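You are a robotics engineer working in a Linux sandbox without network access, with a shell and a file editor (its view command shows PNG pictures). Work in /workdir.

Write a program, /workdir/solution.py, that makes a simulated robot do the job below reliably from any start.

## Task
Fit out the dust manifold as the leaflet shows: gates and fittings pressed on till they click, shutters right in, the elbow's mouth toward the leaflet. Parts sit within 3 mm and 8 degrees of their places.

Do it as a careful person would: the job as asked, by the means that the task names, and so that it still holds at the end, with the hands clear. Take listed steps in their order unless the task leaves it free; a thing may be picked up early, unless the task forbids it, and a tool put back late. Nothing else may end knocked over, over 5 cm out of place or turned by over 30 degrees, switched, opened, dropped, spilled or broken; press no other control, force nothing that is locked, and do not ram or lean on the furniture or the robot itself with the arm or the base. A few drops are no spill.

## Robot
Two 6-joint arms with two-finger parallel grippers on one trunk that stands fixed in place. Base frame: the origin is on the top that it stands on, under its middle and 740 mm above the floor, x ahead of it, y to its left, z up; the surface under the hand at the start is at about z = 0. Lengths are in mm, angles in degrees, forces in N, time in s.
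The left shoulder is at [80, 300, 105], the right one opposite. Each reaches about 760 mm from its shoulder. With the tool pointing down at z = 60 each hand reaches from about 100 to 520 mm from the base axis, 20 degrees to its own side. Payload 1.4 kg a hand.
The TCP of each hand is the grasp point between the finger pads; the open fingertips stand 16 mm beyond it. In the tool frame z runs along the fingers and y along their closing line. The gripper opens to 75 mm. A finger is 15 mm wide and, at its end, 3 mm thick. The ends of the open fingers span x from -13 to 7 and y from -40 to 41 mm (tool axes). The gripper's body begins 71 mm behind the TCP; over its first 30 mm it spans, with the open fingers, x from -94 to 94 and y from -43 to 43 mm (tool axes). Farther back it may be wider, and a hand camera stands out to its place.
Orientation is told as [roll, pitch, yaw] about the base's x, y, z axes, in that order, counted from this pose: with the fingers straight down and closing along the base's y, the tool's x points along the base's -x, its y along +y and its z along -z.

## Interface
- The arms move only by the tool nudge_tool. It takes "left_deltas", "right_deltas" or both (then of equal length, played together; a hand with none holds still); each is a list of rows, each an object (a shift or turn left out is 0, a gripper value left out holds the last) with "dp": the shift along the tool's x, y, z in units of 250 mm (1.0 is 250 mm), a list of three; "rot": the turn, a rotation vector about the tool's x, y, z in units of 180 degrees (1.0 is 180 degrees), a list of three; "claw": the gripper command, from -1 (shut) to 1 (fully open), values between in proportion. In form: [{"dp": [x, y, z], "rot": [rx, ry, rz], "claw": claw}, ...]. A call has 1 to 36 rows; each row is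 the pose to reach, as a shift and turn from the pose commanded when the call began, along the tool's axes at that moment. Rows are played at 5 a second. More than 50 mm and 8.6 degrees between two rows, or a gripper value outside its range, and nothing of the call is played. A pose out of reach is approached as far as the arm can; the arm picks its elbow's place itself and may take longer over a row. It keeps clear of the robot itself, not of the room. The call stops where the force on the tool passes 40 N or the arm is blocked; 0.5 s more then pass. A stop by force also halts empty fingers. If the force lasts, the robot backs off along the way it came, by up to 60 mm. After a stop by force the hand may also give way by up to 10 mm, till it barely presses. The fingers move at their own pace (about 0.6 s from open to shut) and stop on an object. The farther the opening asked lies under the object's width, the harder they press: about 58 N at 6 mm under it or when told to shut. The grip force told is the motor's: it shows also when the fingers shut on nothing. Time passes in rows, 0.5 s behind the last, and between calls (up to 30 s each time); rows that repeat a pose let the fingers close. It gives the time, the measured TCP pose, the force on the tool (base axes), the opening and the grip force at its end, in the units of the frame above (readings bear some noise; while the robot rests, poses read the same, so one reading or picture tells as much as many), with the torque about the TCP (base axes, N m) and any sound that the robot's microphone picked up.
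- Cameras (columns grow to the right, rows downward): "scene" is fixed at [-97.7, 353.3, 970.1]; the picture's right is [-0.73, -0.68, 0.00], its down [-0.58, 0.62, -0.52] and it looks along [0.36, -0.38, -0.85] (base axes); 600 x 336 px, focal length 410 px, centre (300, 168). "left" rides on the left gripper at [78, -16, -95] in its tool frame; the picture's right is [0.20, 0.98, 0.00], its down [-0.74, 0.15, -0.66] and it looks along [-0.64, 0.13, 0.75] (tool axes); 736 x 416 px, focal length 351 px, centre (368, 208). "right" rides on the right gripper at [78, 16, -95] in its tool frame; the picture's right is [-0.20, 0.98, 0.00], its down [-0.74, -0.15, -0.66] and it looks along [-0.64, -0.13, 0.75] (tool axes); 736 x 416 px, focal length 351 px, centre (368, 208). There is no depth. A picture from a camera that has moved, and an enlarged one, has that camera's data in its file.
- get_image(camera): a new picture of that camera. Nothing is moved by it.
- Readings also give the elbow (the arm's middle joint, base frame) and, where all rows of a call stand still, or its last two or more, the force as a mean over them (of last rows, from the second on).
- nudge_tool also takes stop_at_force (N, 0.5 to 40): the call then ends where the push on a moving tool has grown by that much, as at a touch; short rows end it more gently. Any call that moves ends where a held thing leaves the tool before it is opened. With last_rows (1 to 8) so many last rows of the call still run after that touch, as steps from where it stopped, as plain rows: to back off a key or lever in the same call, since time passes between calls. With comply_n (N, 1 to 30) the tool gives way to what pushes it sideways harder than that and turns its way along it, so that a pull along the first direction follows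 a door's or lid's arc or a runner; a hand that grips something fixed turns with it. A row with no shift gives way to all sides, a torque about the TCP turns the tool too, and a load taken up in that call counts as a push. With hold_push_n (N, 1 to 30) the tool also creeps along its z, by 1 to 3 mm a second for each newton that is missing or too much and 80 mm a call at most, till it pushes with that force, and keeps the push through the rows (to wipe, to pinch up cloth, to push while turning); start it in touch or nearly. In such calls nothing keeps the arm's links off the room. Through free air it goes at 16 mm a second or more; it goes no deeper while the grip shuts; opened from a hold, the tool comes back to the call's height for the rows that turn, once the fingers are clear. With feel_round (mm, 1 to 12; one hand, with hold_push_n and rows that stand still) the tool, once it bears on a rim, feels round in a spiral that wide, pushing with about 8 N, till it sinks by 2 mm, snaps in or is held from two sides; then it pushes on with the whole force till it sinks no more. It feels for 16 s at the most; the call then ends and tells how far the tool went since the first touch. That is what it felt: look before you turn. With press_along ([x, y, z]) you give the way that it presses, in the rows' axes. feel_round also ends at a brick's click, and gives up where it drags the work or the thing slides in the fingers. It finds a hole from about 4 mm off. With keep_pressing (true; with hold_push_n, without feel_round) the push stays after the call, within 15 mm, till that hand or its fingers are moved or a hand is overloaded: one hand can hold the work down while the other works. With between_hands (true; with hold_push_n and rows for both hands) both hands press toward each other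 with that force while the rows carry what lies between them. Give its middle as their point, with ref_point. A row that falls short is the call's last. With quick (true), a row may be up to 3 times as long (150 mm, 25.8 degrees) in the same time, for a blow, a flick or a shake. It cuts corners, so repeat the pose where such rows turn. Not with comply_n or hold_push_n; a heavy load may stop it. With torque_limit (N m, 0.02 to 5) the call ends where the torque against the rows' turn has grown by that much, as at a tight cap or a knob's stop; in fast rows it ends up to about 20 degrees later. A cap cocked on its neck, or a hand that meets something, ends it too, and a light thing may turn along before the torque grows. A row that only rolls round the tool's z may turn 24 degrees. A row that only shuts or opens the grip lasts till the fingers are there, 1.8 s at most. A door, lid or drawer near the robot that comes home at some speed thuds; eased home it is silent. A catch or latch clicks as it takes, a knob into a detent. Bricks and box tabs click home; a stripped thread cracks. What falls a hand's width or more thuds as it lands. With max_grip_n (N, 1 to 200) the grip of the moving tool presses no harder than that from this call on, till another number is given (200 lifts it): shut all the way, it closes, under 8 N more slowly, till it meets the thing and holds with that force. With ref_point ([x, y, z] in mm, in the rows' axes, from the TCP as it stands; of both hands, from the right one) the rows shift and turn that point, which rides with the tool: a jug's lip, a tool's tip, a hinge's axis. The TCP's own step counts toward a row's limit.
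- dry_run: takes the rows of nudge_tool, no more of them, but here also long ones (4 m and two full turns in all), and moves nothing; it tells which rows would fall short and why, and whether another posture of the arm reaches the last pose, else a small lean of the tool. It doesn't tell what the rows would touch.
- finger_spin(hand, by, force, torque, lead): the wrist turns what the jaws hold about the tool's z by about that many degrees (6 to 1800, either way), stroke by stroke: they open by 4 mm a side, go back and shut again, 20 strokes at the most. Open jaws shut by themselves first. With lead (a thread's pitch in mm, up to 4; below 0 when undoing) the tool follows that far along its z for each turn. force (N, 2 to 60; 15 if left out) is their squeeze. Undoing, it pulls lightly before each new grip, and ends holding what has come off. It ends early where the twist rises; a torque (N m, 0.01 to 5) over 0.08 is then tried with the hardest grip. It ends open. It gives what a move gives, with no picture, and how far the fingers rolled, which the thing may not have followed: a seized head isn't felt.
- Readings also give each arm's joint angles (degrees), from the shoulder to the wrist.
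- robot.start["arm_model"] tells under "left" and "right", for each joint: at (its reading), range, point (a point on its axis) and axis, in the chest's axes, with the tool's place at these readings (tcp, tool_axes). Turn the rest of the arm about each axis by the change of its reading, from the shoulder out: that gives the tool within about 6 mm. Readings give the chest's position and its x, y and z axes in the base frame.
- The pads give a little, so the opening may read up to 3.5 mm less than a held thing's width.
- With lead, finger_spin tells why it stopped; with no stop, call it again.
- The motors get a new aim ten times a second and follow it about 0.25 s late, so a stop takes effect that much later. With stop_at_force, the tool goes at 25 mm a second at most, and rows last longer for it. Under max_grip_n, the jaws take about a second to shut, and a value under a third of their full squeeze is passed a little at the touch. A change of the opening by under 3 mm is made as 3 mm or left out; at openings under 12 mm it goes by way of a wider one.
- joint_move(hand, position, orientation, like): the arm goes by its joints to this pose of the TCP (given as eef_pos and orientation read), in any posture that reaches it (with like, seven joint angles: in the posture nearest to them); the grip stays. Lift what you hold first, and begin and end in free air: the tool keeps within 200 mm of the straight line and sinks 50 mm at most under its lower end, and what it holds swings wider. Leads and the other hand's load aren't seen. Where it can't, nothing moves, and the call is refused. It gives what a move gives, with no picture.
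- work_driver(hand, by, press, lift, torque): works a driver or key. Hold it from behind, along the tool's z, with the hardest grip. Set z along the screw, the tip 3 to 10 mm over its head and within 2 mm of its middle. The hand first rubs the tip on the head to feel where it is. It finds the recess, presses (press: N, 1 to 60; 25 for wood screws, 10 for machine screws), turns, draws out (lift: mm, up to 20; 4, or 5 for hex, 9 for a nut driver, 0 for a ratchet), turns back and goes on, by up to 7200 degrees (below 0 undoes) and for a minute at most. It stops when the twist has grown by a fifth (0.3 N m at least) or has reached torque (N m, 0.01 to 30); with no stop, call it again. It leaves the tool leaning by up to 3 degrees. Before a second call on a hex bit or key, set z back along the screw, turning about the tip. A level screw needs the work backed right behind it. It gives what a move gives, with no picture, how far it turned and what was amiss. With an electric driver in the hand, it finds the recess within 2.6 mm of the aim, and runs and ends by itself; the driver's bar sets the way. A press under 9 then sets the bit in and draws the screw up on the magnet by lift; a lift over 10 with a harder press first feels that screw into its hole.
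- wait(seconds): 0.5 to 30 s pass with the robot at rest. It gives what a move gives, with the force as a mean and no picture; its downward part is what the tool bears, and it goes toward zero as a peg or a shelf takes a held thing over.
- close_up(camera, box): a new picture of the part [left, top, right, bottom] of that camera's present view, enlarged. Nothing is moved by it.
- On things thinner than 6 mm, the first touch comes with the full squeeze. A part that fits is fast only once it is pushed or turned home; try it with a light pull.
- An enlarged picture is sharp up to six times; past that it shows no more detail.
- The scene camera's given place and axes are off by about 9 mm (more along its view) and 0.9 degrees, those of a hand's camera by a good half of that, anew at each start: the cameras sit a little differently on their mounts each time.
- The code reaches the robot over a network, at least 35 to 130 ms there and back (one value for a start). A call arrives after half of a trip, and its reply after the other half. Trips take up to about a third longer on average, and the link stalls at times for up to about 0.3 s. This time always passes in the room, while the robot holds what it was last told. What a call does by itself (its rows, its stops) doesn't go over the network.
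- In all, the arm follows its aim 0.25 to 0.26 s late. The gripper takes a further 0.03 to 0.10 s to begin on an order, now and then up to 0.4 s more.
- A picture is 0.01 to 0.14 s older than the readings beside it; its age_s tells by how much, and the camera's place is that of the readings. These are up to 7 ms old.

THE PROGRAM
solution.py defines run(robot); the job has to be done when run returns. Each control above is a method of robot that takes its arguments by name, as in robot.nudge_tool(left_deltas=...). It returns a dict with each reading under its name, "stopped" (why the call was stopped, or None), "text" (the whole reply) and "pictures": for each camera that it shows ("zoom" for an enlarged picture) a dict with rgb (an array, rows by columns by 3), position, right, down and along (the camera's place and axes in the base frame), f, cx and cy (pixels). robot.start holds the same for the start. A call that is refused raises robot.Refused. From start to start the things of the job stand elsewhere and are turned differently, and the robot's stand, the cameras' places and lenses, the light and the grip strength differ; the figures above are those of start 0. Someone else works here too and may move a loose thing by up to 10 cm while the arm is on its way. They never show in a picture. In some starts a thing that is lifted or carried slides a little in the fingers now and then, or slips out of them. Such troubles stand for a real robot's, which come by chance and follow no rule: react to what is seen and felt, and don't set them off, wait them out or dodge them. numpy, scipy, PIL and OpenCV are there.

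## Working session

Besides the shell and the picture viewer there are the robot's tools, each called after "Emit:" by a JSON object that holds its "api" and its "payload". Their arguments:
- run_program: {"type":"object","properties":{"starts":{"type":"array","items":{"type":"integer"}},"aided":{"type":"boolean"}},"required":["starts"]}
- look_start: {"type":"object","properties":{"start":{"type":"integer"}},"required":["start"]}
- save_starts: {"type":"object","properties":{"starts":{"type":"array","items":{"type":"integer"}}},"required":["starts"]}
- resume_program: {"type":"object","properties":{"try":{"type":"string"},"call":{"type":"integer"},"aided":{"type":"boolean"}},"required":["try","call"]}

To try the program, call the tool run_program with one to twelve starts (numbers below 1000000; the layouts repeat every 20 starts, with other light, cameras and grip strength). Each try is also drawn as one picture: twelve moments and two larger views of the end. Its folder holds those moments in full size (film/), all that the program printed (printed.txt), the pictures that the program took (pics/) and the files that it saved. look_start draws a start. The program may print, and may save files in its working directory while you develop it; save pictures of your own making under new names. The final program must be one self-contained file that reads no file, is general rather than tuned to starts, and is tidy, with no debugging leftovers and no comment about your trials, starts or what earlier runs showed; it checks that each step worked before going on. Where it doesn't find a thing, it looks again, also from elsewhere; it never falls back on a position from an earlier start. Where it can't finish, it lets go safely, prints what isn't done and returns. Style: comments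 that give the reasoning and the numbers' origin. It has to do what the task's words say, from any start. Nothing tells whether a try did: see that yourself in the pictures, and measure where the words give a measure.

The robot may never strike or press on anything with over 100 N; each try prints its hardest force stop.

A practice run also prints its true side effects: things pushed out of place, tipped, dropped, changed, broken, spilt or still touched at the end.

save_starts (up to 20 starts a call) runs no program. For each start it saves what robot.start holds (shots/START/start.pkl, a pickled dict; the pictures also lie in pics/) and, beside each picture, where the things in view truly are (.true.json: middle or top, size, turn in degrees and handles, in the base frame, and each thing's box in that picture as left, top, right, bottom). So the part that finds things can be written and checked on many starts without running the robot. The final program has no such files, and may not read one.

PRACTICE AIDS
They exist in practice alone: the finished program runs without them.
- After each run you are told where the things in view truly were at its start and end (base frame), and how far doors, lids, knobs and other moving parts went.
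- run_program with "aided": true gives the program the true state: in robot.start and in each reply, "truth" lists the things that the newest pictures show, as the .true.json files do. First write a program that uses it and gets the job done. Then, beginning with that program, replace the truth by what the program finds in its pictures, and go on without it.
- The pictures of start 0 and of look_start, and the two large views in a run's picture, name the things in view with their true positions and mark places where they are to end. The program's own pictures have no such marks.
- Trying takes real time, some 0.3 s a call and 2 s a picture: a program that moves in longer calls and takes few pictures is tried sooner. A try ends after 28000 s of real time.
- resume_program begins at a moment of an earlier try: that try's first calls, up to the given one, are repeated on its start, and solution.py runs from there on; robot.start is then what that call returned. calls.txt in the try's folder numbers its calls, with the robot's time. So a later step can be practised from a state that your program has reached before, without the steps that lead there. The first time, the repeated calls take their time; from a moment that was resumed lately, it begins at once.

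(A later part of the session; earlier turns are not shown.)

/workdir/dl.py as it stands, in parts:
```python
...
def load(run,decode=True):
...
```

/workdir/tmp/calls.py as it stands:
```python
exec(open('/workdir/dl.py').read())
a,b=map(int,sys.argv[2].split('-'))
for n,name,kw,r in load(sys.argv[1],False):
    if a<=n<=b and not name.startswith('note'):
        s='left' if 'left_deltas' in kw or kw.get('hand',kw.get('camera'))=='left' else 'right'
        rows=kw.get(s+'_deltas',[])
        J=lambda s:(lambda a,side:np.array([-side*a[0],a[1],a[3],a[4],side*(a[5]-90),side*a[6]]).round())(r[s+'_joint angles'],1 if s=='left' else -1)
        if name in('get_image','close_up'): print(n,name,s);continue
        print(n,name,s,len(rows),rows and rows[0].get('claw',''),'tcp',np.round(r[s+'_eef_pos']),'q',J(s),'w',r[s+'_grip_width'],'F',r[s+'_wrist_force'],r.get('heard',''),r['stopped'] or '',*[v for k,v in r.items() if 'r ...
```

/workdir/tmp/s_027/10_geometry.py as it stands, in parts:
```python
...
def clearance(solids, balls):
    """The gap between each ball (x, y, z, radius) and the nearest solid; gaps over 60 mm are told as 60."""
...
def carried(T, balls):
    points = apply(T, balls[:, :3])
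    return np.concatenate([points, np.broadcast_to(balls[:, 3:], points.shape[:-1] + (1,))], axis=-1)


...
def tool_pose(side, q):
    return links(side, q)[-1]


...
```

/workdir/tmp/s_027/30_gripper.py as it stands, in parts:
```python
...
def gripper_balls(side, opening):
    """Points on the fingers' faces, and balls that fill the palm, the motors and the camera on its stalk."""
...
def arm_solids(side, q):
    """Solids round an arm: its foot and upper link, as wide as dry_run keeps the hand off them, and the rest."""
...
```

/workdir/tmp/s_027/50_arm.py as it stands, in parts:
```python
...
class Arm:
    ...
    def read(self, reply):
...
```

```bash
cd /workdir && export OMP_NUM_THREADS=1 OPENBLAS_NUM_THREADS=1; grep -v "^   run" runs/027_start15/debug.txt | cut -c1-170 | sed -n '/\[203\]/,$p' | head -60; cat sh.py
```

```text
[203] SETBACK the left arm was stopped: stopped in row 5 (left hand): the held thing left the tool; the commanded pose is now the measured one
  put down -21 [ -1.17  -0.12 -21.61  -0.16  -0.2    0.25] lag [ 0.49  0.99  0.61 -0.97  0.79 -1.17] [ 0.1 -0.3  1. ]
[217] refind blue gate [  2.11 -17.44  -9.63  -0.05  -0.29   0.37] 0.05 0.04 282 [-25, -21]
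[217] SETBACK the blue gate is not where it was
[218] checkpoint step
slot blue gate [30 15 31 15 27 15 26 15] 0.31 292
slot blue gate [24 24 23 21 23 15 23 24] 0.28 296
slot blue gate [15  4 15  5 20 13 21 11] 0.29 299
slot blue gate [28 13 29 13 13  8 13  9] 0.31 303
[306] SETBACK the blue gate is not where it was
[306] checkpoint step
[374] SETBACK no way is found to take the blue gate
[374] checkpoint step
slot blue gate [24 16 29 16 27 19 25 19] 0.30 438
slot blue gate [12 13 12 17  4  2  4  5] 0.24 442
slot blue gate [4 6 2 4 0 7 0 4] 0.20 446
slot blue gate [23 10 19 11 22  7 21  7] 0.31 450
slot blue gate [12  0  6 -1 11  5  8 -4] 0.22 454
[454] SETBACK it cannot be made out which way round the blue gate lies
[454] checkpoint step
slot blue gate [10 10  4 12  9  7  7  8] 0.23 518
slot blue gate [12  6  9  7  6  6  3  8] 0.22 521
slot blue gate [35 65 37 40 34 24 33 24] 0.46 524
slot blue gate [20 24 19 24 30 34 30 47] 0.38 527
slot blue gate [14 10 29  4  8  3 26  0] 0.27 531
[531] SETBACK it cannot be made out which way round the blue gate lies
[531] checkpoint step
slot blue gate [30 16 23 16 17 16 24 16] 0.30 599
slot blue gate [29 25 34 25 14 22 13 22] 0.33 602
slot blue gate [4 5 0 4 4 1 1 1] 0.21 606
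slot blue gate [26 21 26 21 24 25 26 17] 0.29 610
slot blue gate [11  9 11  8  6  9  6  8] 0.26 613
[613] SETBACK it cannot be made out which way round the blue gate lies
[613] checkpoint step
  [669] big lag [ 0.42  2.48 -3.53  0.32  0.78 -1.01] at [  10.39   36.11   42.28   65.12    9.88 -100.82]
slot blue gate [25 23 24 23 24 21 24 21] 0.29 677
slot blue gate [19 27 20 27 18 29 18 29] 0.34 680
slot blue gate [ 8 11 13  8  9  8 13  7] 0.21 683
slot blue gate [22 19 25 20 15 19  9 19] 0.27 687
slot blue gate [14  9 14  6  5  4  5  1] 0.27 691
[691] SETBACK it cannot be made out which way round the blue gate lies
[691] checkpoint step
slot blue gate [26 18 25 18 21 15 19 15] 0.32 764
slot blue gate [18 15 13 15 20 14 20 14] 0.28 767
slot blue gate [ 9  1 10  2  5  4  8 -1] 0.24 770
slot blue gate [53 32 31 33 55 32 33 35] 0.40 774
slot blue gate [22 24 20 24 14 22 14 22] 0.31 777
[777] SETBACK it cannot be made out which way round the blue gate lies
[777] checkpoint step
slot blue gate [29 56 28 30 24 55 26 12] 0.41 842
slot blue gate [34 35 36 58 35 31 35 55] 0.43 845
slot blue gate [18  0 18  2 16 -4 17 -1] 0.29 849
slot blue gate [34 24 33 24 26 16 26 16] 0.32 853
slot blue gate [ 8 14  8 14  1  6  1  6] 0.26 857
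[857] SETBACK it cannot be made out which way round the blue gate lies
[857] checkpoint step
slot blue gate [27 12 24 12 21 16 23 16] 0.29 919
slot blue gate [28 15 28 14 20  4 19  4] 0.31 922
slot blue gate [20 12 20  8 27 21 28 12] 0.34 925
slot blue gate [21 26 22 26 23 22 19 22] 0.31 928
# usage: sh.py RUN views(a-b or a,b,c) [labels|all] [cols] : montage of the fits shown
import sys;exec(open('/workdir/dl.py').read())
K=make_kinds();M={k:v.mesh for k,v in K.items()};M['collar']=Mesh(collar_skin());M['manifold']=manifold_mesh()
want=set(n for w in sys.argv[2].split(',') for n in range(int(w.split('-')[0]),int(w.split('-')[-1])+1));L=load(sys.argv[1],False);labels=sys.argv[3].split(',') if len(sys.argv)>3 and sys.argv[3]!='all' else None
S={e[2]['view']:e[2] for e in L if e[1]=='note:show'};ims=[]
for v in views(sys.argv[1],want):
    s=S.get(v.n,dict(label='look',poses=[]))
    if v.n in want and (labels is None or s['label'] in labels):
        ims.append(label(cv2.resize(draw(v,[(M[n],P,c) for (n,P),c in zip(s['poses'],[(255,0,255),(0,255,255),(0,255,0)])]),(736,416)),f"{v.n} {s['label']}"))
cols=int(sys.argv[4]) if len(sys.argv)>4 else 3
print(len(ims));save(ims[:cols*cols+cols],cols=cols,w=min(736,1600//cols))
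```

View /workdir/runs/027_start15/film.png

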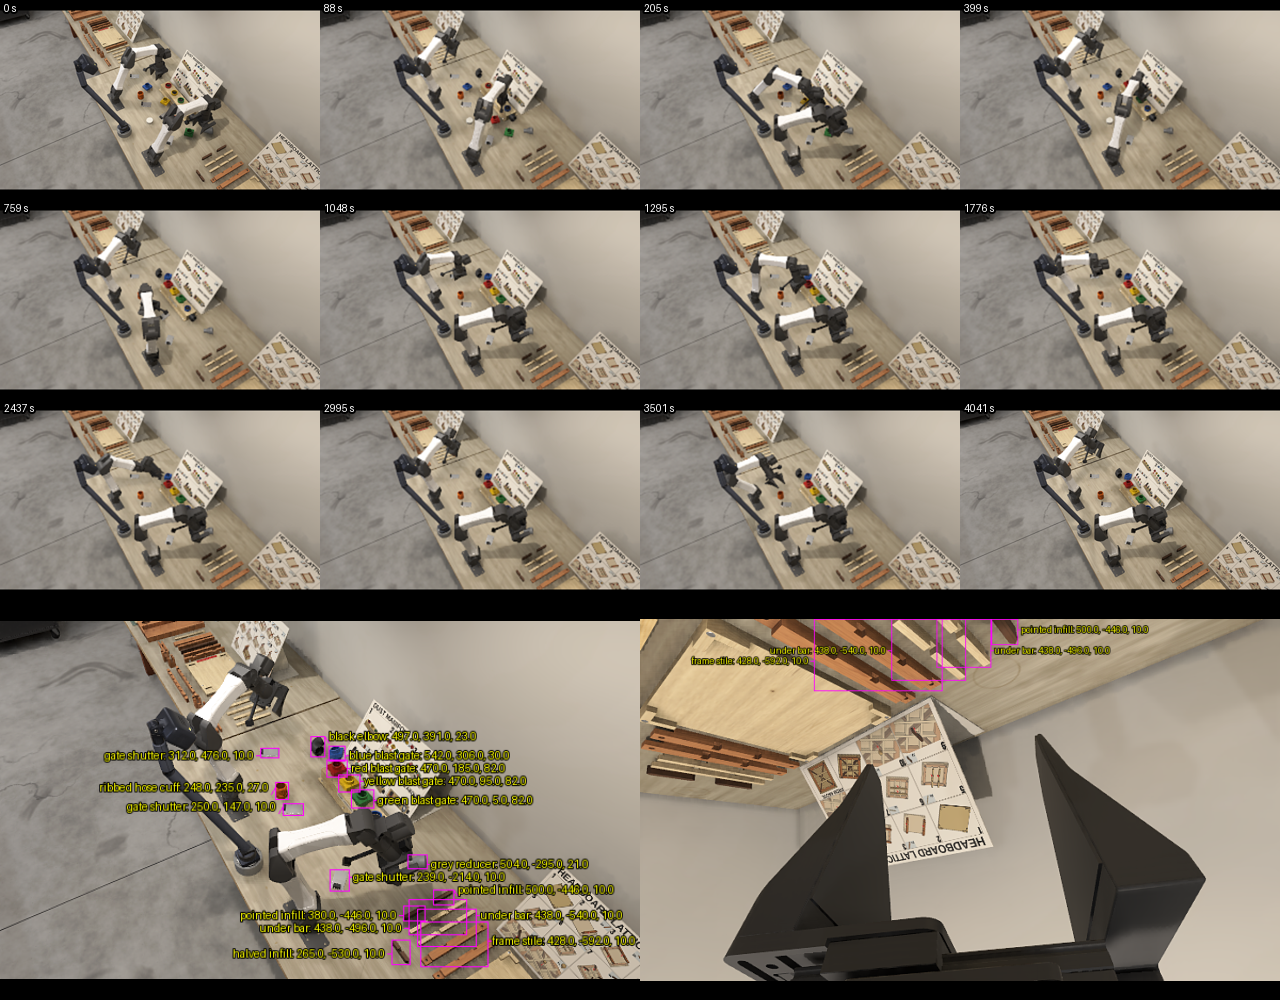

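```bash
cd /workdir && export OMP_NUM_THREADS=1 OPENBLAS_NUM_THREADS=1; python3 sh.py 027_start15 288-303,436-442,524 all 3
```

```text
13
```

View /workdir/tmp/m.png

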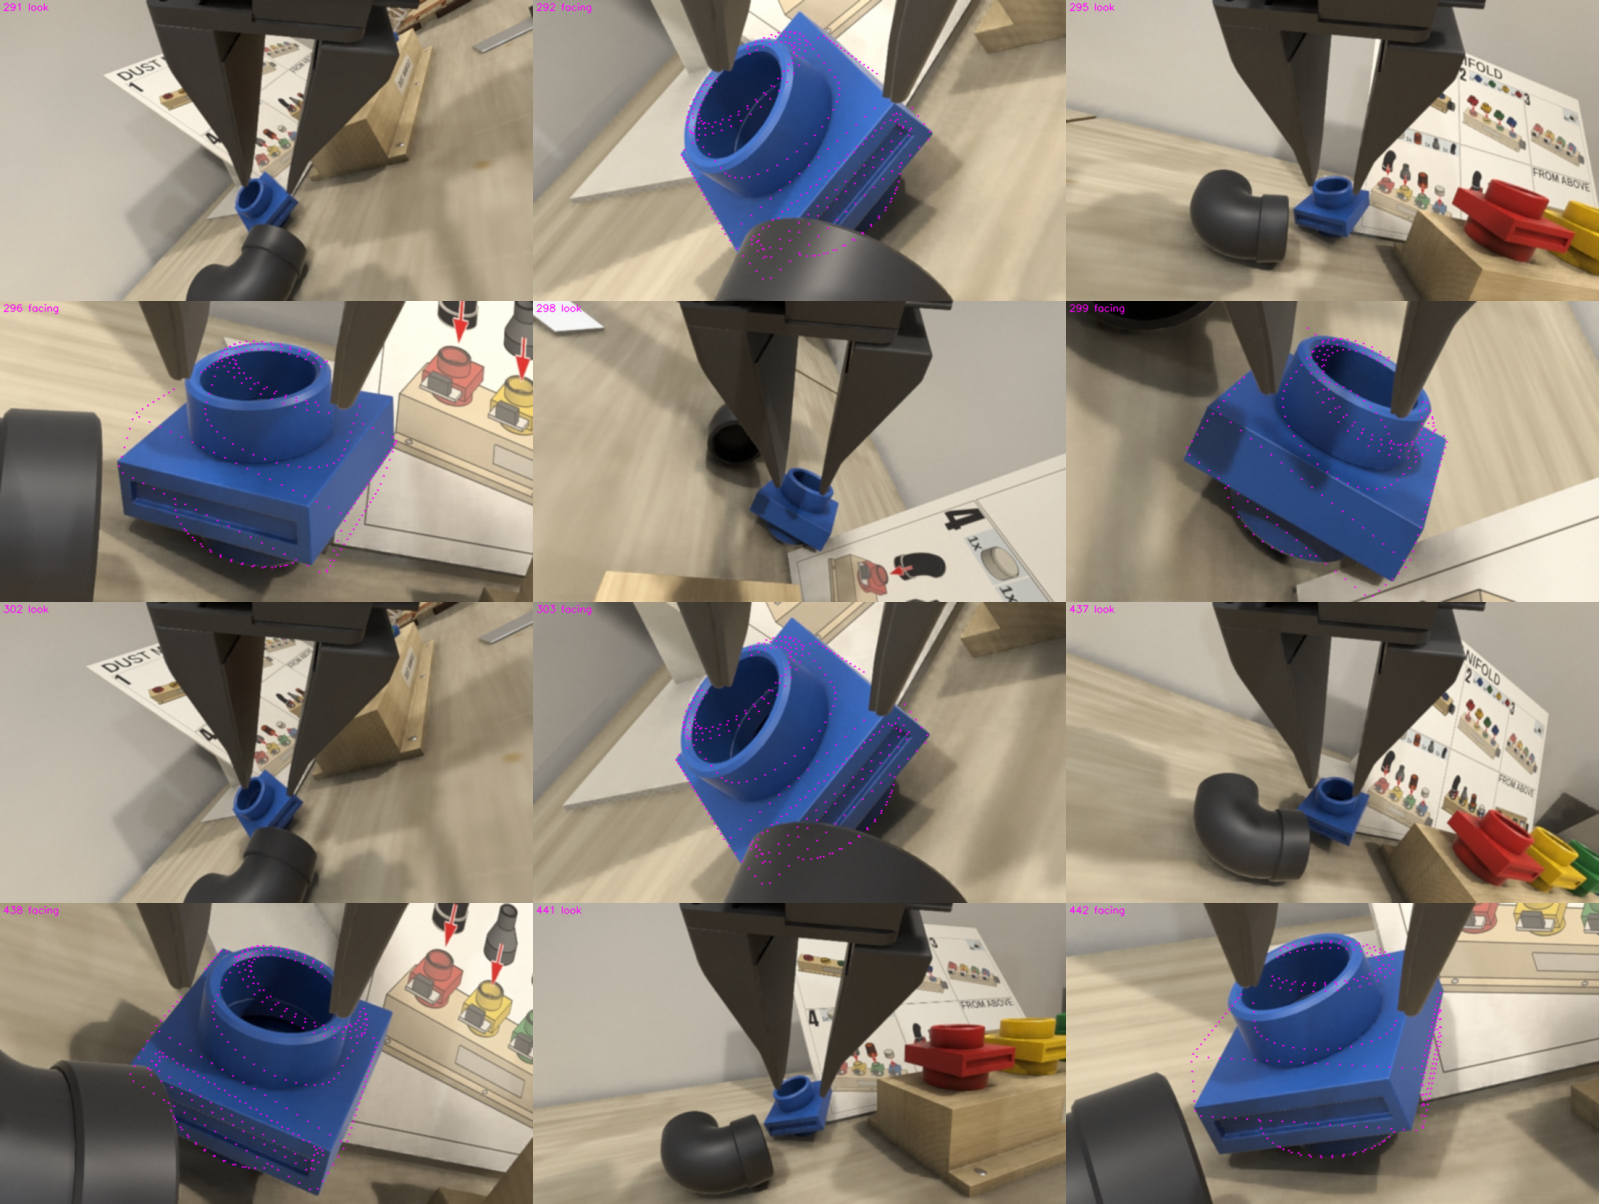

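```bash
cd /workdir && export OMP_NUM_THREADS=1 OPENBLAS_NUM_THREADS=1; for r in 16 56; do grep -n -B3 "out of reach" runs/027_start$r/debug.txt | cut -c1-170 | head -24; done; python3 tmp/calls.py 027_start16 515-560 | cut -c1-170 | grep -v "get_image"
```

```text
278-[533] checkpoint step
279-== white cap right lean 0 width 49 to None [ 363.74 -378.42    0.      0.      0.     -4.27] from [  90.77 -460.6    -0.05   -0.7    -0.07    1.01]
280-[538] refind white cap [ 3.07 -6.83  2.84 -0.53  0.6   0.2 ] 0.63 0.51 208 [72, 72, 72]
281:[539] SETBACK the right arm was stopped: right hand out of reach, approached as far as the arm can
282-[541] checkpoint step
283-== white cap right lean 22 width 49 to blue [ 503.16 -361.73   89.1     0.      0.     93.6 ] from [  93.72 -467.55    2.79   -1.22    0.54    1.21]
284:[544] SETBACK the right arm was stopped: right hand out of reach, approached as far as the arm can
--
286-== white cap right lean 22 width 49 to blue [ 503.16 -361.73   89.1     0.      0.    -26.4 ] from [  93.72 -467.55    2.79   -1.22    0.54    1.21]
287-  [549] big lag [-0.18  0.1   0.98  0.45  0.86  4.72] at [-97.41 -28.78 132.12  81.04  22.87 108.61]
288-[551] refind white cap [-0.87 -0.41  0.23  0.29 -0.38 -0.71] 0.62 0.48 190 [61, 61, 62]
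289:[552] SETBACK the right arm was stopped: right hand out of reach, approached as far as the arm can
290-[554] checkpoint step
291-== white cap right lean 22 width 49 to blue [ 503.16 -361.73   89.1     0.      0.     93.6 ] from [  92.92 -467.89    3.03   -0.94    0.16    0.5 ]
292:[558] SETBACK the right arm was stopped: right hand out of reach, approached as far as the arm can
293-[560] checkpoint step
294-== white cap right lean 22 width 49 to blue [ 503.16 -361.73   89.1     0.      0.    -11.4 ] from [  92.92 -467.89    3.03   -0.94    0.16    0.5 ]
295-[566] refind white cap [ 0.01 -1.32  0.69 -0.47  0.14  0.69] 0.60 0.46 188 [57, 57, 57]
296:[567] SETBACK the right arm was stopped: right hand out of reach, approached as far as the arm can
297-[569] checkpoint step
298-== white cap right lean 22 width 49 to blue [ 503.16 -361.73   89.1     0.      0.     93.6 ] from [  92.91 -469.31    3.72   -1.4     0.3     1.19]
299:[573] SETBACK the right arm was stopped: right hand out of reach, approached as far as the arm can
300-[575] checkpoint step
301-== white cap right lean 0 width 49 to None [ 219.12 -550.44    0.      0.      0.   -104.72] from [  92.91 -469.31    3.72   -1.4     0.3     1.19]
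374-  pressed 12 [ 0.01  0.84  3.35  1.11 -0.09  0.06] F [ 2.1  1.2 11.6] lag [-0.52  2.63  2.62  3.39 -0.62 -0.75] snap
375-[754] checkpoint step
376-== white cap right lean 22 width 49 to blue [ 501.57 -361.04   89.1     0.      0.     93.41] from [  92.28 -463.33    3.32   -0.3     0.89   -0.4 ]
377:[758] SETBACK the right arm was stopped: right hand out of reach, approached as far as the arm can
378-[760] checkpoint step
379-== white cap right lean 22 width 49 to blue [ 501.57 -361.04   89.1     0.      0.     93.41] from [  92.28 -463.33    3.32   -0.3     0.89   -0.4 ]
380:[762] SETBACK the right arm was stopped: right hand out of reach, approached as far as the arm can
--
382-== white cap right lean 22 width 49 to blue [ 501.57 -361.04   89.1     0.      0.    -26.59] from [  92.28 -463.33    3.32   -0.3     0.89   -0.4 ]
383-  [768] big lag [-0.33  0.3   0.95  0.61  0.87  3.65] at [-97.7  -29.1  132.66  81.54  22.77 107.25]
384-[770] refind white cap [-0.75 -4.42  0.17 -0.23 -0.17  2.46] 0.64 0.48 190 [62, 62, 61]
385:[771] SETBACK the right arm was stopped: right hand out of reach, approached as far as the arm can
386-[773] checkpoint step
387-== white cap right lean 22 width 49 to blue [ 501.57 -361.04   89.1     0.      0.    -11.59] from [  91.57 -467.8     3.5    -0.53    0.72    2.06]
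388-[776] refind white cap [ 0.64 -2.02 -0.39 -0.38 -0.21  0.11] 0.60 0.46 188 [57, 57, 57]
389:[777] SETBACK the right arm was stopped: right hand out of reach, approached as far as the arm can
390-[779] checkpoint step
391-== white cap right lean 22 width 49 to blue [ 501.57 -361.04   89.1     0.      0.     93.41] from [  92.26 -469.9     3.1    -0.91    0.52    2.17]
392-  [781] big lag [-1.31 -0.45 -0.74  0.92  1.17  3.75] at [-107.79  -25.74  108.25   85.61   36.89  106.76]
393:[784] SETBACK the right arm was stopped: right hand out of reach, approached as far as the arm can
515 nudge_tool right 14  tcp [ 468. -299.  139.] q [-1. 27. 67. 71.  2. -1.] w 47.6 F [-3.6, 0.3, -2.5]  
516 nudge_tool right 3  tcp [ 468. -293.  139.] q [ 0. 27. 67. 71.  2. -2.] w 47.6 F [-3.1, -0.6, -2.1]  
517 close_up right
518 nudge_tool right 6  tcp [ 462. -294.  133.] q [ 0. 21. 78. 62.  1. -2.] w 47.6 F [2.5, -0.4, 0.9]  
519 nudge_tool right 8 -1.0 tcp [ 462. -294.  133.] q [ 0. 21. 78. 62.  1. -2.] w 46.8 F [2.1, -0.4, 1.1]  
520 nudge_tool right 3  tcp [ 465. -296.  132.] q [-0. 22. 77. 63.  2. -0.] w 46.8 F [-3.0, 0.5, -0.7]  
521 nudge_tool right 9  tcp [ 463. -294.  126.] q [ 0. 21. 80. 60.  1. -2.] w 46.8 F [3.5, 0.2, 0.1]  
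522 nudge_tool right 3  tcp [ 465. -297.  132.] q [-1. 22. 77. 63.  2. -0.] w 46.8 F [-1.7, 0.3, -1.7]  
523 nudge_tool right 9  tcp [ 464. -294.  124.] q [ 0. 21. 80. 60.  1. -1.] w 46.8 F [2.0, -0.5, 0.7]  
524 close_up right
525 nudge_tool right 3  tcp [ 467. -298.  125.] q [-1. 24. 75. 64.  3.  0.] w 46.8 F [-3.2, 0.5, -1.2]  
526 nudge_tool right 16  tcp [ 466. -294.  106.] q [ 0. 23. 81. 58.  1. -1.] w 46.8 F [3.3, -0.1, 0.4]  
527 nudge_tool right 10  tcp [ 465. -294.  100.] q [ 0. 23. 82. 58.  1. -1.] w 46.8 F [-0.3, -0.6, 18.7]  
528 nudge_tool right 13  tcp [ 461. -296.   96.] q [-0. 23. 82. 58.  2. -1.] w 46.8 F [0.0, 1.1, 22.8]  
529 nudge_tool right 20  tcp [ 460. -295.   97.] q [ 0. 22. 83. 57.  1. -1.] w 46.8 F [1.9, -0.8, 22.8]  
530 nudge_tool right 22  tcp [ 460. -296.   94.] q [-0. 24. 81. 60.  2. -1.] w 46.8 F [-0.8, 1.1, 30.0] snap 
531 nudge_tool right 11  tcp [ 466. -295.   99.] q [-0. 24. 81. 58.  2. -1.] w 46.8 F [-0.7, 0.3, -0.9]  
532 nudge_tool right 5 0.8400000000000001 tcp [ 466. -296.   99.] q [-0. 24. 81. 58.  2. -1.] w 68.9 F [-0.2, 0.6, -0.6]  
533 nudge_tool right 6  tcp [ 448. -295.  153.] q [-0. 19. 75. 68.  2. -1.] w 68.9 F [0.4, 0.2, -1.5]  
534 nudge_tool right 5 0.8400000000000001 tcp [ 448. -295.  154.] q [-0. 19. 75. 68.  2. -1.] w 68.9 F [-0.8, -0.3, -1.6]  
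535 nudge_tool right 4  tcp [ 441. -295.  188.] q [-0. 14. 75. 68.  2. -1.] w 68.9 F [-1.2, -0.6, -0.7]  
536 nudge_tool right 24  tcp [  82. -437.   99.] q [-88. -25. 130.  71.   0. -23.] w 68.9 F [0.0, -0.7, 0.4]  
537 nudge_tool right 4  tcp [  85. -432.   78.] q [-89. -15. 130.  72.   2. -23.] w 68.9 F [-0.4, -0.3, 1.5]  
539 nudge_tool right 10  tcp [  85. -432.   77.] q [-89. -15. 130.  72.   2. -22.] w 68.9 F [-0.5, 1.0, 0.5]   row 1 (row 1: the arm would meet the robot's body; short by
540 nudge_tool right 5  tcp [  85. -434.  126.] q [-90. -15. 119.  83.   2. -23.] w 68.9 F [-0.6, 1.4, -0.4]  
541 joint_move right 0 [] tcp [  85. -433.  126.] q [-89. -15. 119.  83.   2. -23.] w 68.9 F [0.2, 1.1, 0.7]  
542 nudge_tool right 5 0.8400000000000001 tcp [  85. -433.  126.] q [-89. -15. 119.  83.   2. -23.] w 68.9 F [0.6, -0.4, -0.1]  
543 nudge_tool right 7  tcp [  89. -423.   88.] q [-72. -50. 142.  65. -12. -36.] w 68.9 F [0.7, 0.8, 1.8]  
544 nudge_tool right 4  tcp [  91. -422.   83.] q [-73. -48. 142.  65. -11. -36.] w 68.9 F [-1.8, 0.4, 1.1]   row 1 (row 1: the arm would meet the robot's body; short by 
545 nudge_tool right 4  tcp [  99. -430.  104.] q [-70. -43. 136.  67. -12. -38.] w 68.9 F [-0.9, 0.7, -1.2]  
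546 joint_move right 0 [] tcp [  99. -430.  104.] q [-70. -43. 136.  67. -12. -38.] w 68.9 F [0.0, 0.4, 0.1]  
547 nudge_tool right 5 0.8400000000000001 tcp [  99. -430.  104.] q [-70. -43. 136.  67. -12. -38.] w 68.9 F [-0.4, 0.8, -0.1]  
548 nudge_tool right 10  tcp [ 152. -499.  298.] q [-60. -48. 112.  53. -16. -39.] w 68.9 F [-0.8, -0.1, -0.8]  
549 nudge_tool right 27  tcp [  64. -445.   98.] q [-97. -29. 131.  81.  22. 104.] w 68.9 F [1.6, 0.5, 0.7]  
550 nudge_tool right 4  tcp [  71. -444.   76.] q [-96. -19. 132.  80.  23. 106.] w 68.9 F [0.4, -0.2, 0.8]  
552 nudge_tool right 10  tcp [  71. -444.   76.] q [-96. -19. 132.  80.  23. 106.] w 68.9 F [-0.1, 0.8, 1.3]   row 1 (row 1: the arm would meet the robot's body; short by
553 nudge_tool right 5  tcp [  60. -445.  100.] q [-100.  -18.  125.   87.   22.  107.] w 68.9 F [1.7, 0.8, -1.1]   row 3 (row 3: joint 4 at its end (1 is at the shoulder
554 joint_move right 0 [] tcp [  60. -444.  100.] q [-100.  -18.  125.   87.   22.  106.] w 68.9 F [0.0, 0.2, 0.7]  
555 nudge_tool right 5 0.8400000000000001 tcp [  60. -444.  100.] q [-100.  -18.  125.   87.   22.  106.] w 68.9 F [0.3, -0.3, 0.0]  
556 nudge_tool right 22  tcp [ 132. -514.  169.] q [-70. -36. 125.  54. -12. -39.] w 68.9 F [0.1, -1.2, 1.5]  
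557 nudge_tool right 3  tcp [ 139. -521.  179.] q [-69. -38. 125.  52. -13. -47.] w 68.9 F [0.0, -1.1, 1.5]  
558 nudge_tool right 8  tcp [  99. -439.   81.] q [-70. -36. 138.  65. -16. -53.] w 68.9 F [0.9, 0.1, 1.2]   row 6 (row 6: the arm would meet the robot's body; short by 1
559 nudge_tool right 4  tcp [ 103. -439.  100.] q [-68. -33. 132.  71. -16. -56.] w 68.9 F [-0.5, 0.6, -0.7]  
560 joint_move right 0 [] tcp [ 103. -439.  100.] q [-68. -33. 132.  71. -16. -56.] w 68.9 F [0.6, -0.1, -0.2]  
```

```bash
cd /workdir && export OMP_NUM_THREADS=1 OPENBLAS_NUM_THREADS=1; cat > tmp/t81.py <<'E'
exec(open('/workdir/dl.py').read())
import re
ok=[]
def own(side,q,w):
    B=carried(tool_pose(side,q),gripper_balls(side,w));S=arm_solids(side,q)[0]
    return np.array([clearance([s],B).min() for s in S])
for d in sorted(glob.glob('runs/02[347]*'))+sorted(glob.glob('runs/019*')):
    run=os.path.basename(d)
    L=load(run,False);last=None
    for n,name,kw,r in L:
        if name=='nudge_tool': last=(kw,r)
        if name=='note:play':
            kw0,r0=last;side=1 if kw['arm']=='left' else -1;w=r0[kw['arm']+'_grip_width']
            t=[v for k,v in r0.items() if 'out of reach' in k]
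            if t:
                if 'body' in str(t): print(run,n,kw['arm'],'at',kw['bare'].round(),own(side,kw['bare'],w).round(),'aim',kw['aim'].round(),own(side,kw['aim'],w).round(),str(t)[:90])
            elif kw['aim'][2]>105: 
                c=own(side,kw['aim'],w)
                if c.min()<25: ok.append((c.min(),run,n,kw['aim'].round(),c.round()))
for o in sorted(ok,key=lambda o:o[0])[:25]: print(o[1:])
E
python3 tmp/t81.py; cat d/dry2.py
```

```text
023_start56 946 right at [-13. -21. 133.  63.   7.  21.] [11. 60. -4.] aim [-17. -16. 140.  53.   8.  24.] [ 4. 45. -8.] ["row 1 (row 1: the arm would meet the robot's body; short by 4.0 mm and 1.0 degrees)"]
024_start56 614 right at [-73. -50. 144.  63. -12. -40.] [20. -2.  2.] aim [-72. -39. 142.  65. -13. -38.] [24. -8.  7.] ["row 1 (row 1: the arm would meet the robot's body; short by 5.0 mm and 7.0 degrees)"]
024_start56 756 right at [-98. -19. 133.  80.  23. 106.] [41. -8. 23.] aim [-92. -18. 142.  67.  21.  99.] [ 34. -17.   7.] ["row 1 (row 1: the arm would meet the robot's body; short by 16.0 mm and 4.0 degrees)"]
024_start56 829 right at [-98. -23. 135.  76.  25.  92.] [33. -7. 14.] aim [-93. -22. 145.  63.  23.  83.] [ 26. -21.  -2.] ["row 1 (row 1: the arm would meet the robot's body; short by 17.0 mm and 2.0 degrees)"]
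024_start56 894 right at [-69. -44. 141.  67. -14. -58.] [14. -4. -1.] aim [-71. -46. 143.  68. -17. -54.] [  7. -10.  -8.] ["row 17 (row 17: the arm would meet the robot's body; short by 10.0 mm and 2.0 degrees)"]
027_start16 539 right at [-89. -15. 130.  71.   2. -23.] [54. -1. 32.] aim [-86. -11. 136.  60.   0. -23.] [37.  7. 29.] ["row 1 (row 1: the arm would meet the robot's body; short by 8.0 mm and 1.0 degrees)"]
027_start16 544 right at [-73. -48. 143.  65. -11. -36.] [19. -1.  7.] aim [-73. -40. 143.  64. -11. -37.] [ 23. -10.   4.] ["row 1 (row 1: the arm would meet the robot's body; short by 4.0 mm and 2.0 degrees)"]
027_start16 552 right at [-96. -19. 132.  80.  23. 106.] [43. -3. 25.] aim [-92. -18. 140.  69.  22. 102.] [ 40. -12.  14.] ["row 1 (row 1: the arm would meet the robot's body; short by 6.0 mm and 3.0 degrees)"]
027_start16 558 right at [-70. -36. 138.  65. -16. -53.] [32.  5. 17.] aim [-70. -35. 141.  68. -17. -55.] [ 15. -15.  -2.] ["row 6 (row 6: the arm would meet the robot's body; short by 19.0 mm and 4.0 degrees)"]
027_start16 567 right at [-99. -24. 134.  77.  23.  93.] [36. -4. 17.] aim [-92. -22. 143.  65.  23.  87.] [ 33. -14.   3.] ["row 1 (row 1: the arm would meet the robot's body; short by 4.0 mm and 1.0 degrees)"]
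027_start16 573 right at [-68. -32. 137.  70. -18. -71.] [28. -3. 12.] aim [-66. -31. 139.  71. -19. -73.] [ 16. -13.  -3.] ["row 9 (row 9: the arm would meet the robot's body; short by 14.0 mm and 3.0 degrees)"]
027_start16 580 right at [-76. -13. 135.  64.   2.  25.] [13.  3. -1.] aim [-76. -12. 138.  60.   3.  24.] [ 2.  5. -7.] ["row 8 (row 8: the arm would meet the robot's body; short by 7.0 mm and 0.0 degrees)"]
027_start16 587 right at [-90. -16. 130.  71.   2. -35.] [55. -0. 31.] aim [-89. -12. 138.  60.   1. -36.] [56. -1. 32.] ["row 2 (row 2: the arm would meet the robot's body; short by 7.0 mm and 1.0 degrees)"]
027_start56 758 right at [-72. -41. 142.  66. -12. -36.] [19. -9.  5.] aim [-71. -39. 141.  67. -13. -37.] [21. -8.  7.] ["row 3 (row 3: the arm would meet the robot's body; short by 3.0 mm and 2.0 degrees)"]
027_start56 762 right at [-69. -36. 139.  69. -15. -49.] [21. -3.  8.] aim [-68. -35. 141.  68. -18. -57.] [ 15. -16.  -1.] ["row 3 (row 3: the arm would meet the robot's body; short by 10.0 mm and 6.0 degrees)"]
027_start56 771 right at [-97. -20. 132.  81.  23. 106.] [39. -3. 20.] aim [-92. -17. 140.  69.  22. 103.] [ 39. -13.  15.] ["row 1 (row 1: the arm would meet the robot's body; short by 3.0 mm and 1.0 degrees)"]
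027_start56 777 right at [-98. -23. 134.  77.  23.  94.] [38. -5. 19.] aim [-93. -21. 143.  65.  24.  88.] [ 34. -13.   4.] ["row 1 (row 1: the arm would meet the robot's body; short by 7.0 mm and 1.0 degrees)"]
027_start56 784 right at [-69. -32. 137.  68. -18. -70.] [33.  2. 18.] aim [-67. -31. 140.  71. -20. -69.] [ 16. -14.  -2.] ["row 7 (row 7: the arm would meet the robot's body; short by 17.0 mm and 5.0 degrees)"]
019_start13 516 left at [-82.  53.  72.  77.  64. -44.] [60. 60. 60.] aim [-85.  57.  80.  84.  61. -45.] [60. 60. 60.] ["row 6 (row 6: the arm would meet the robot's body; short by 16.0 mm and 6.0 degrees)"]
('027_start16', 565, array([-99., -23., 135.,  76.,  23.,  92.]), array([34., -8., 14.]))
('027_start16', 596, array([-72., -13., 139.,  60.,  -0.,  35.]), array([21., -8., 14.]))
('027_start16', 599, array([-74., -12., 141.,  57.,   2.,  38.]), array([25., -8., 16.]))
('027_start16', 594, array([-74., -13., 139.,  61.,   2.,  38.]), array([25., -8., 19.]))
('027_start56', 775, array([-98., -23., 134.,  76.,  24.,  93.]), array([35., -7., 16.]))
('027_start16', 597, array([-74., -12., 141.,  57.,   2.,  36.]), array([21., -6., 12.]))
('027_start16', 600, array([-74., -12., 141.,  57.,   2.,  38.]), array([25., -6., 16.]))
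('023_start56', 944, array([-14., -21., 134.,  63.,   8.,  23.]), array([ 8., 60., -5.]))
('027_start16', 592, array([-71., -16., 131.,  71.,   2.,  38.]), array([45., -5., 28.]))
('024_start56', 754, array([-98., -19., 132.,  80.,  23., 108.]), array([42., -5., 25.]))
('027_start16', 537, array([-89., -15., 130.,  72.,   3., -23.]), array([54., -4., 28.]))
('024_start56', 827, array([-98., -23., 134.,  77.,  25.,  91.]), array([34., -4., 17.]))
('027_start16', 550, array([-96., -19., 132.,  80.,  23., 109.]), array([43., -3., 26.]))
('027_start16', 603, array([-70., -35., 138.,  68.,  -3.,  34.]), array([22., -3.,  9.]))
('027_start56', 757, array([-73., -50., 143.,  65., -13., -39.]), array([19., -3.,  4.]))
('024_start56', 613, array([-73., -50., 145.,  62., -13., -41.]), array([21., -2., -0.]))
('027_start16', 372, array([-16., -27., 132.,  61.,   4.,   9.]), array([16., 60., -1.]))
('024_start56', 826, array([-99., -35., 137.,  74.,  25.,  91.]), array([27., -1., 10.]))
('027_start16', 598, array([-74., -14., 136.,  61.,  -0.,  36.]), array([28., -1., 22.]))
('024_start44', 466, array([ 12.,  13., 139.,  66.,  15., -16.]), array([10.,  0., 16.]))
('023_start56', 93, array([ 94., -42., 141.,  73., -36., -88.]), array([12., 18.,  0.]))
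('027_start56', 769, array([-97., -19., 131.,  82.,  23., 107.]), array([43.,  0., 26.]))
('027_start16', 585, array([-90., -17., 130.,  72.,   3., -36.]), array([49.,  0., 26.]))
('019_start16', 648, array([-90., -14., 131.,  70.,   2., -21.]), array([49.,  1., 30.]))
('024_start56', 967, array([-87., -11., 138.,  59.,   0., -22.]), array([30.,  1., 22.]))
def run(robot):
    global _robot
    _robot = robot = Rec(robot); t0 = _time.time()
    arms = [Arm(robot, n) for n in ('left', 'right')]
    for a in arms: a.wake(home(a))
    a = arms[0]; rng = np.random.default_rng(1); robot.note('other', q=arms[1].bare)
    a.follow([np.array([-60., 15, 80, 60, 0, 0])], learn=False)
    for k in range(900):
        if k == 450: a.set_opening(70)
        if k % 3 == 0:
            q = np.r_[a.aim[:3], rng.uniform(10, 86), rng.choice([-1, 1]) * rng.uniform(40, 86), rng.uniform(-116, 116)]
        else:
            aim = (60, -300) if k % 3 == 1 else (0, 0)
            while True:
                q = rng.uniform([-130, -20, 30, -10, -50, -116], [-50, 80, 150, 86, 50, 116]); T = tool_pose(1, q)
                if 10 < T[2, 3] < 160 and norm(T[:2, 3] - aim) < 130 and T[2, 2] < -0.5 and T[0, 3] > aim[0]: break
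        path = np.linspace(a.aim, q, 34)[1:]
        steps = inv(tool_pose(1, a.aim)) @ tool_pose(1, path)
        rows = [{'dp': (T[:3, 3] / 250).tolist(), 'rot': (rotvec(T) / 180).tolist()} for T in steps]
        robot.note('path', path=path, kind=k % 3, opening=a.opening)
        try: r = robot.dry_run(left_deltas=rows)
        except robot.Refused as e: print('refused', e)
        if k < 6: print(q, r['text'][:500])
        if _time.time() - t0 > 500: break
    print(k)
```

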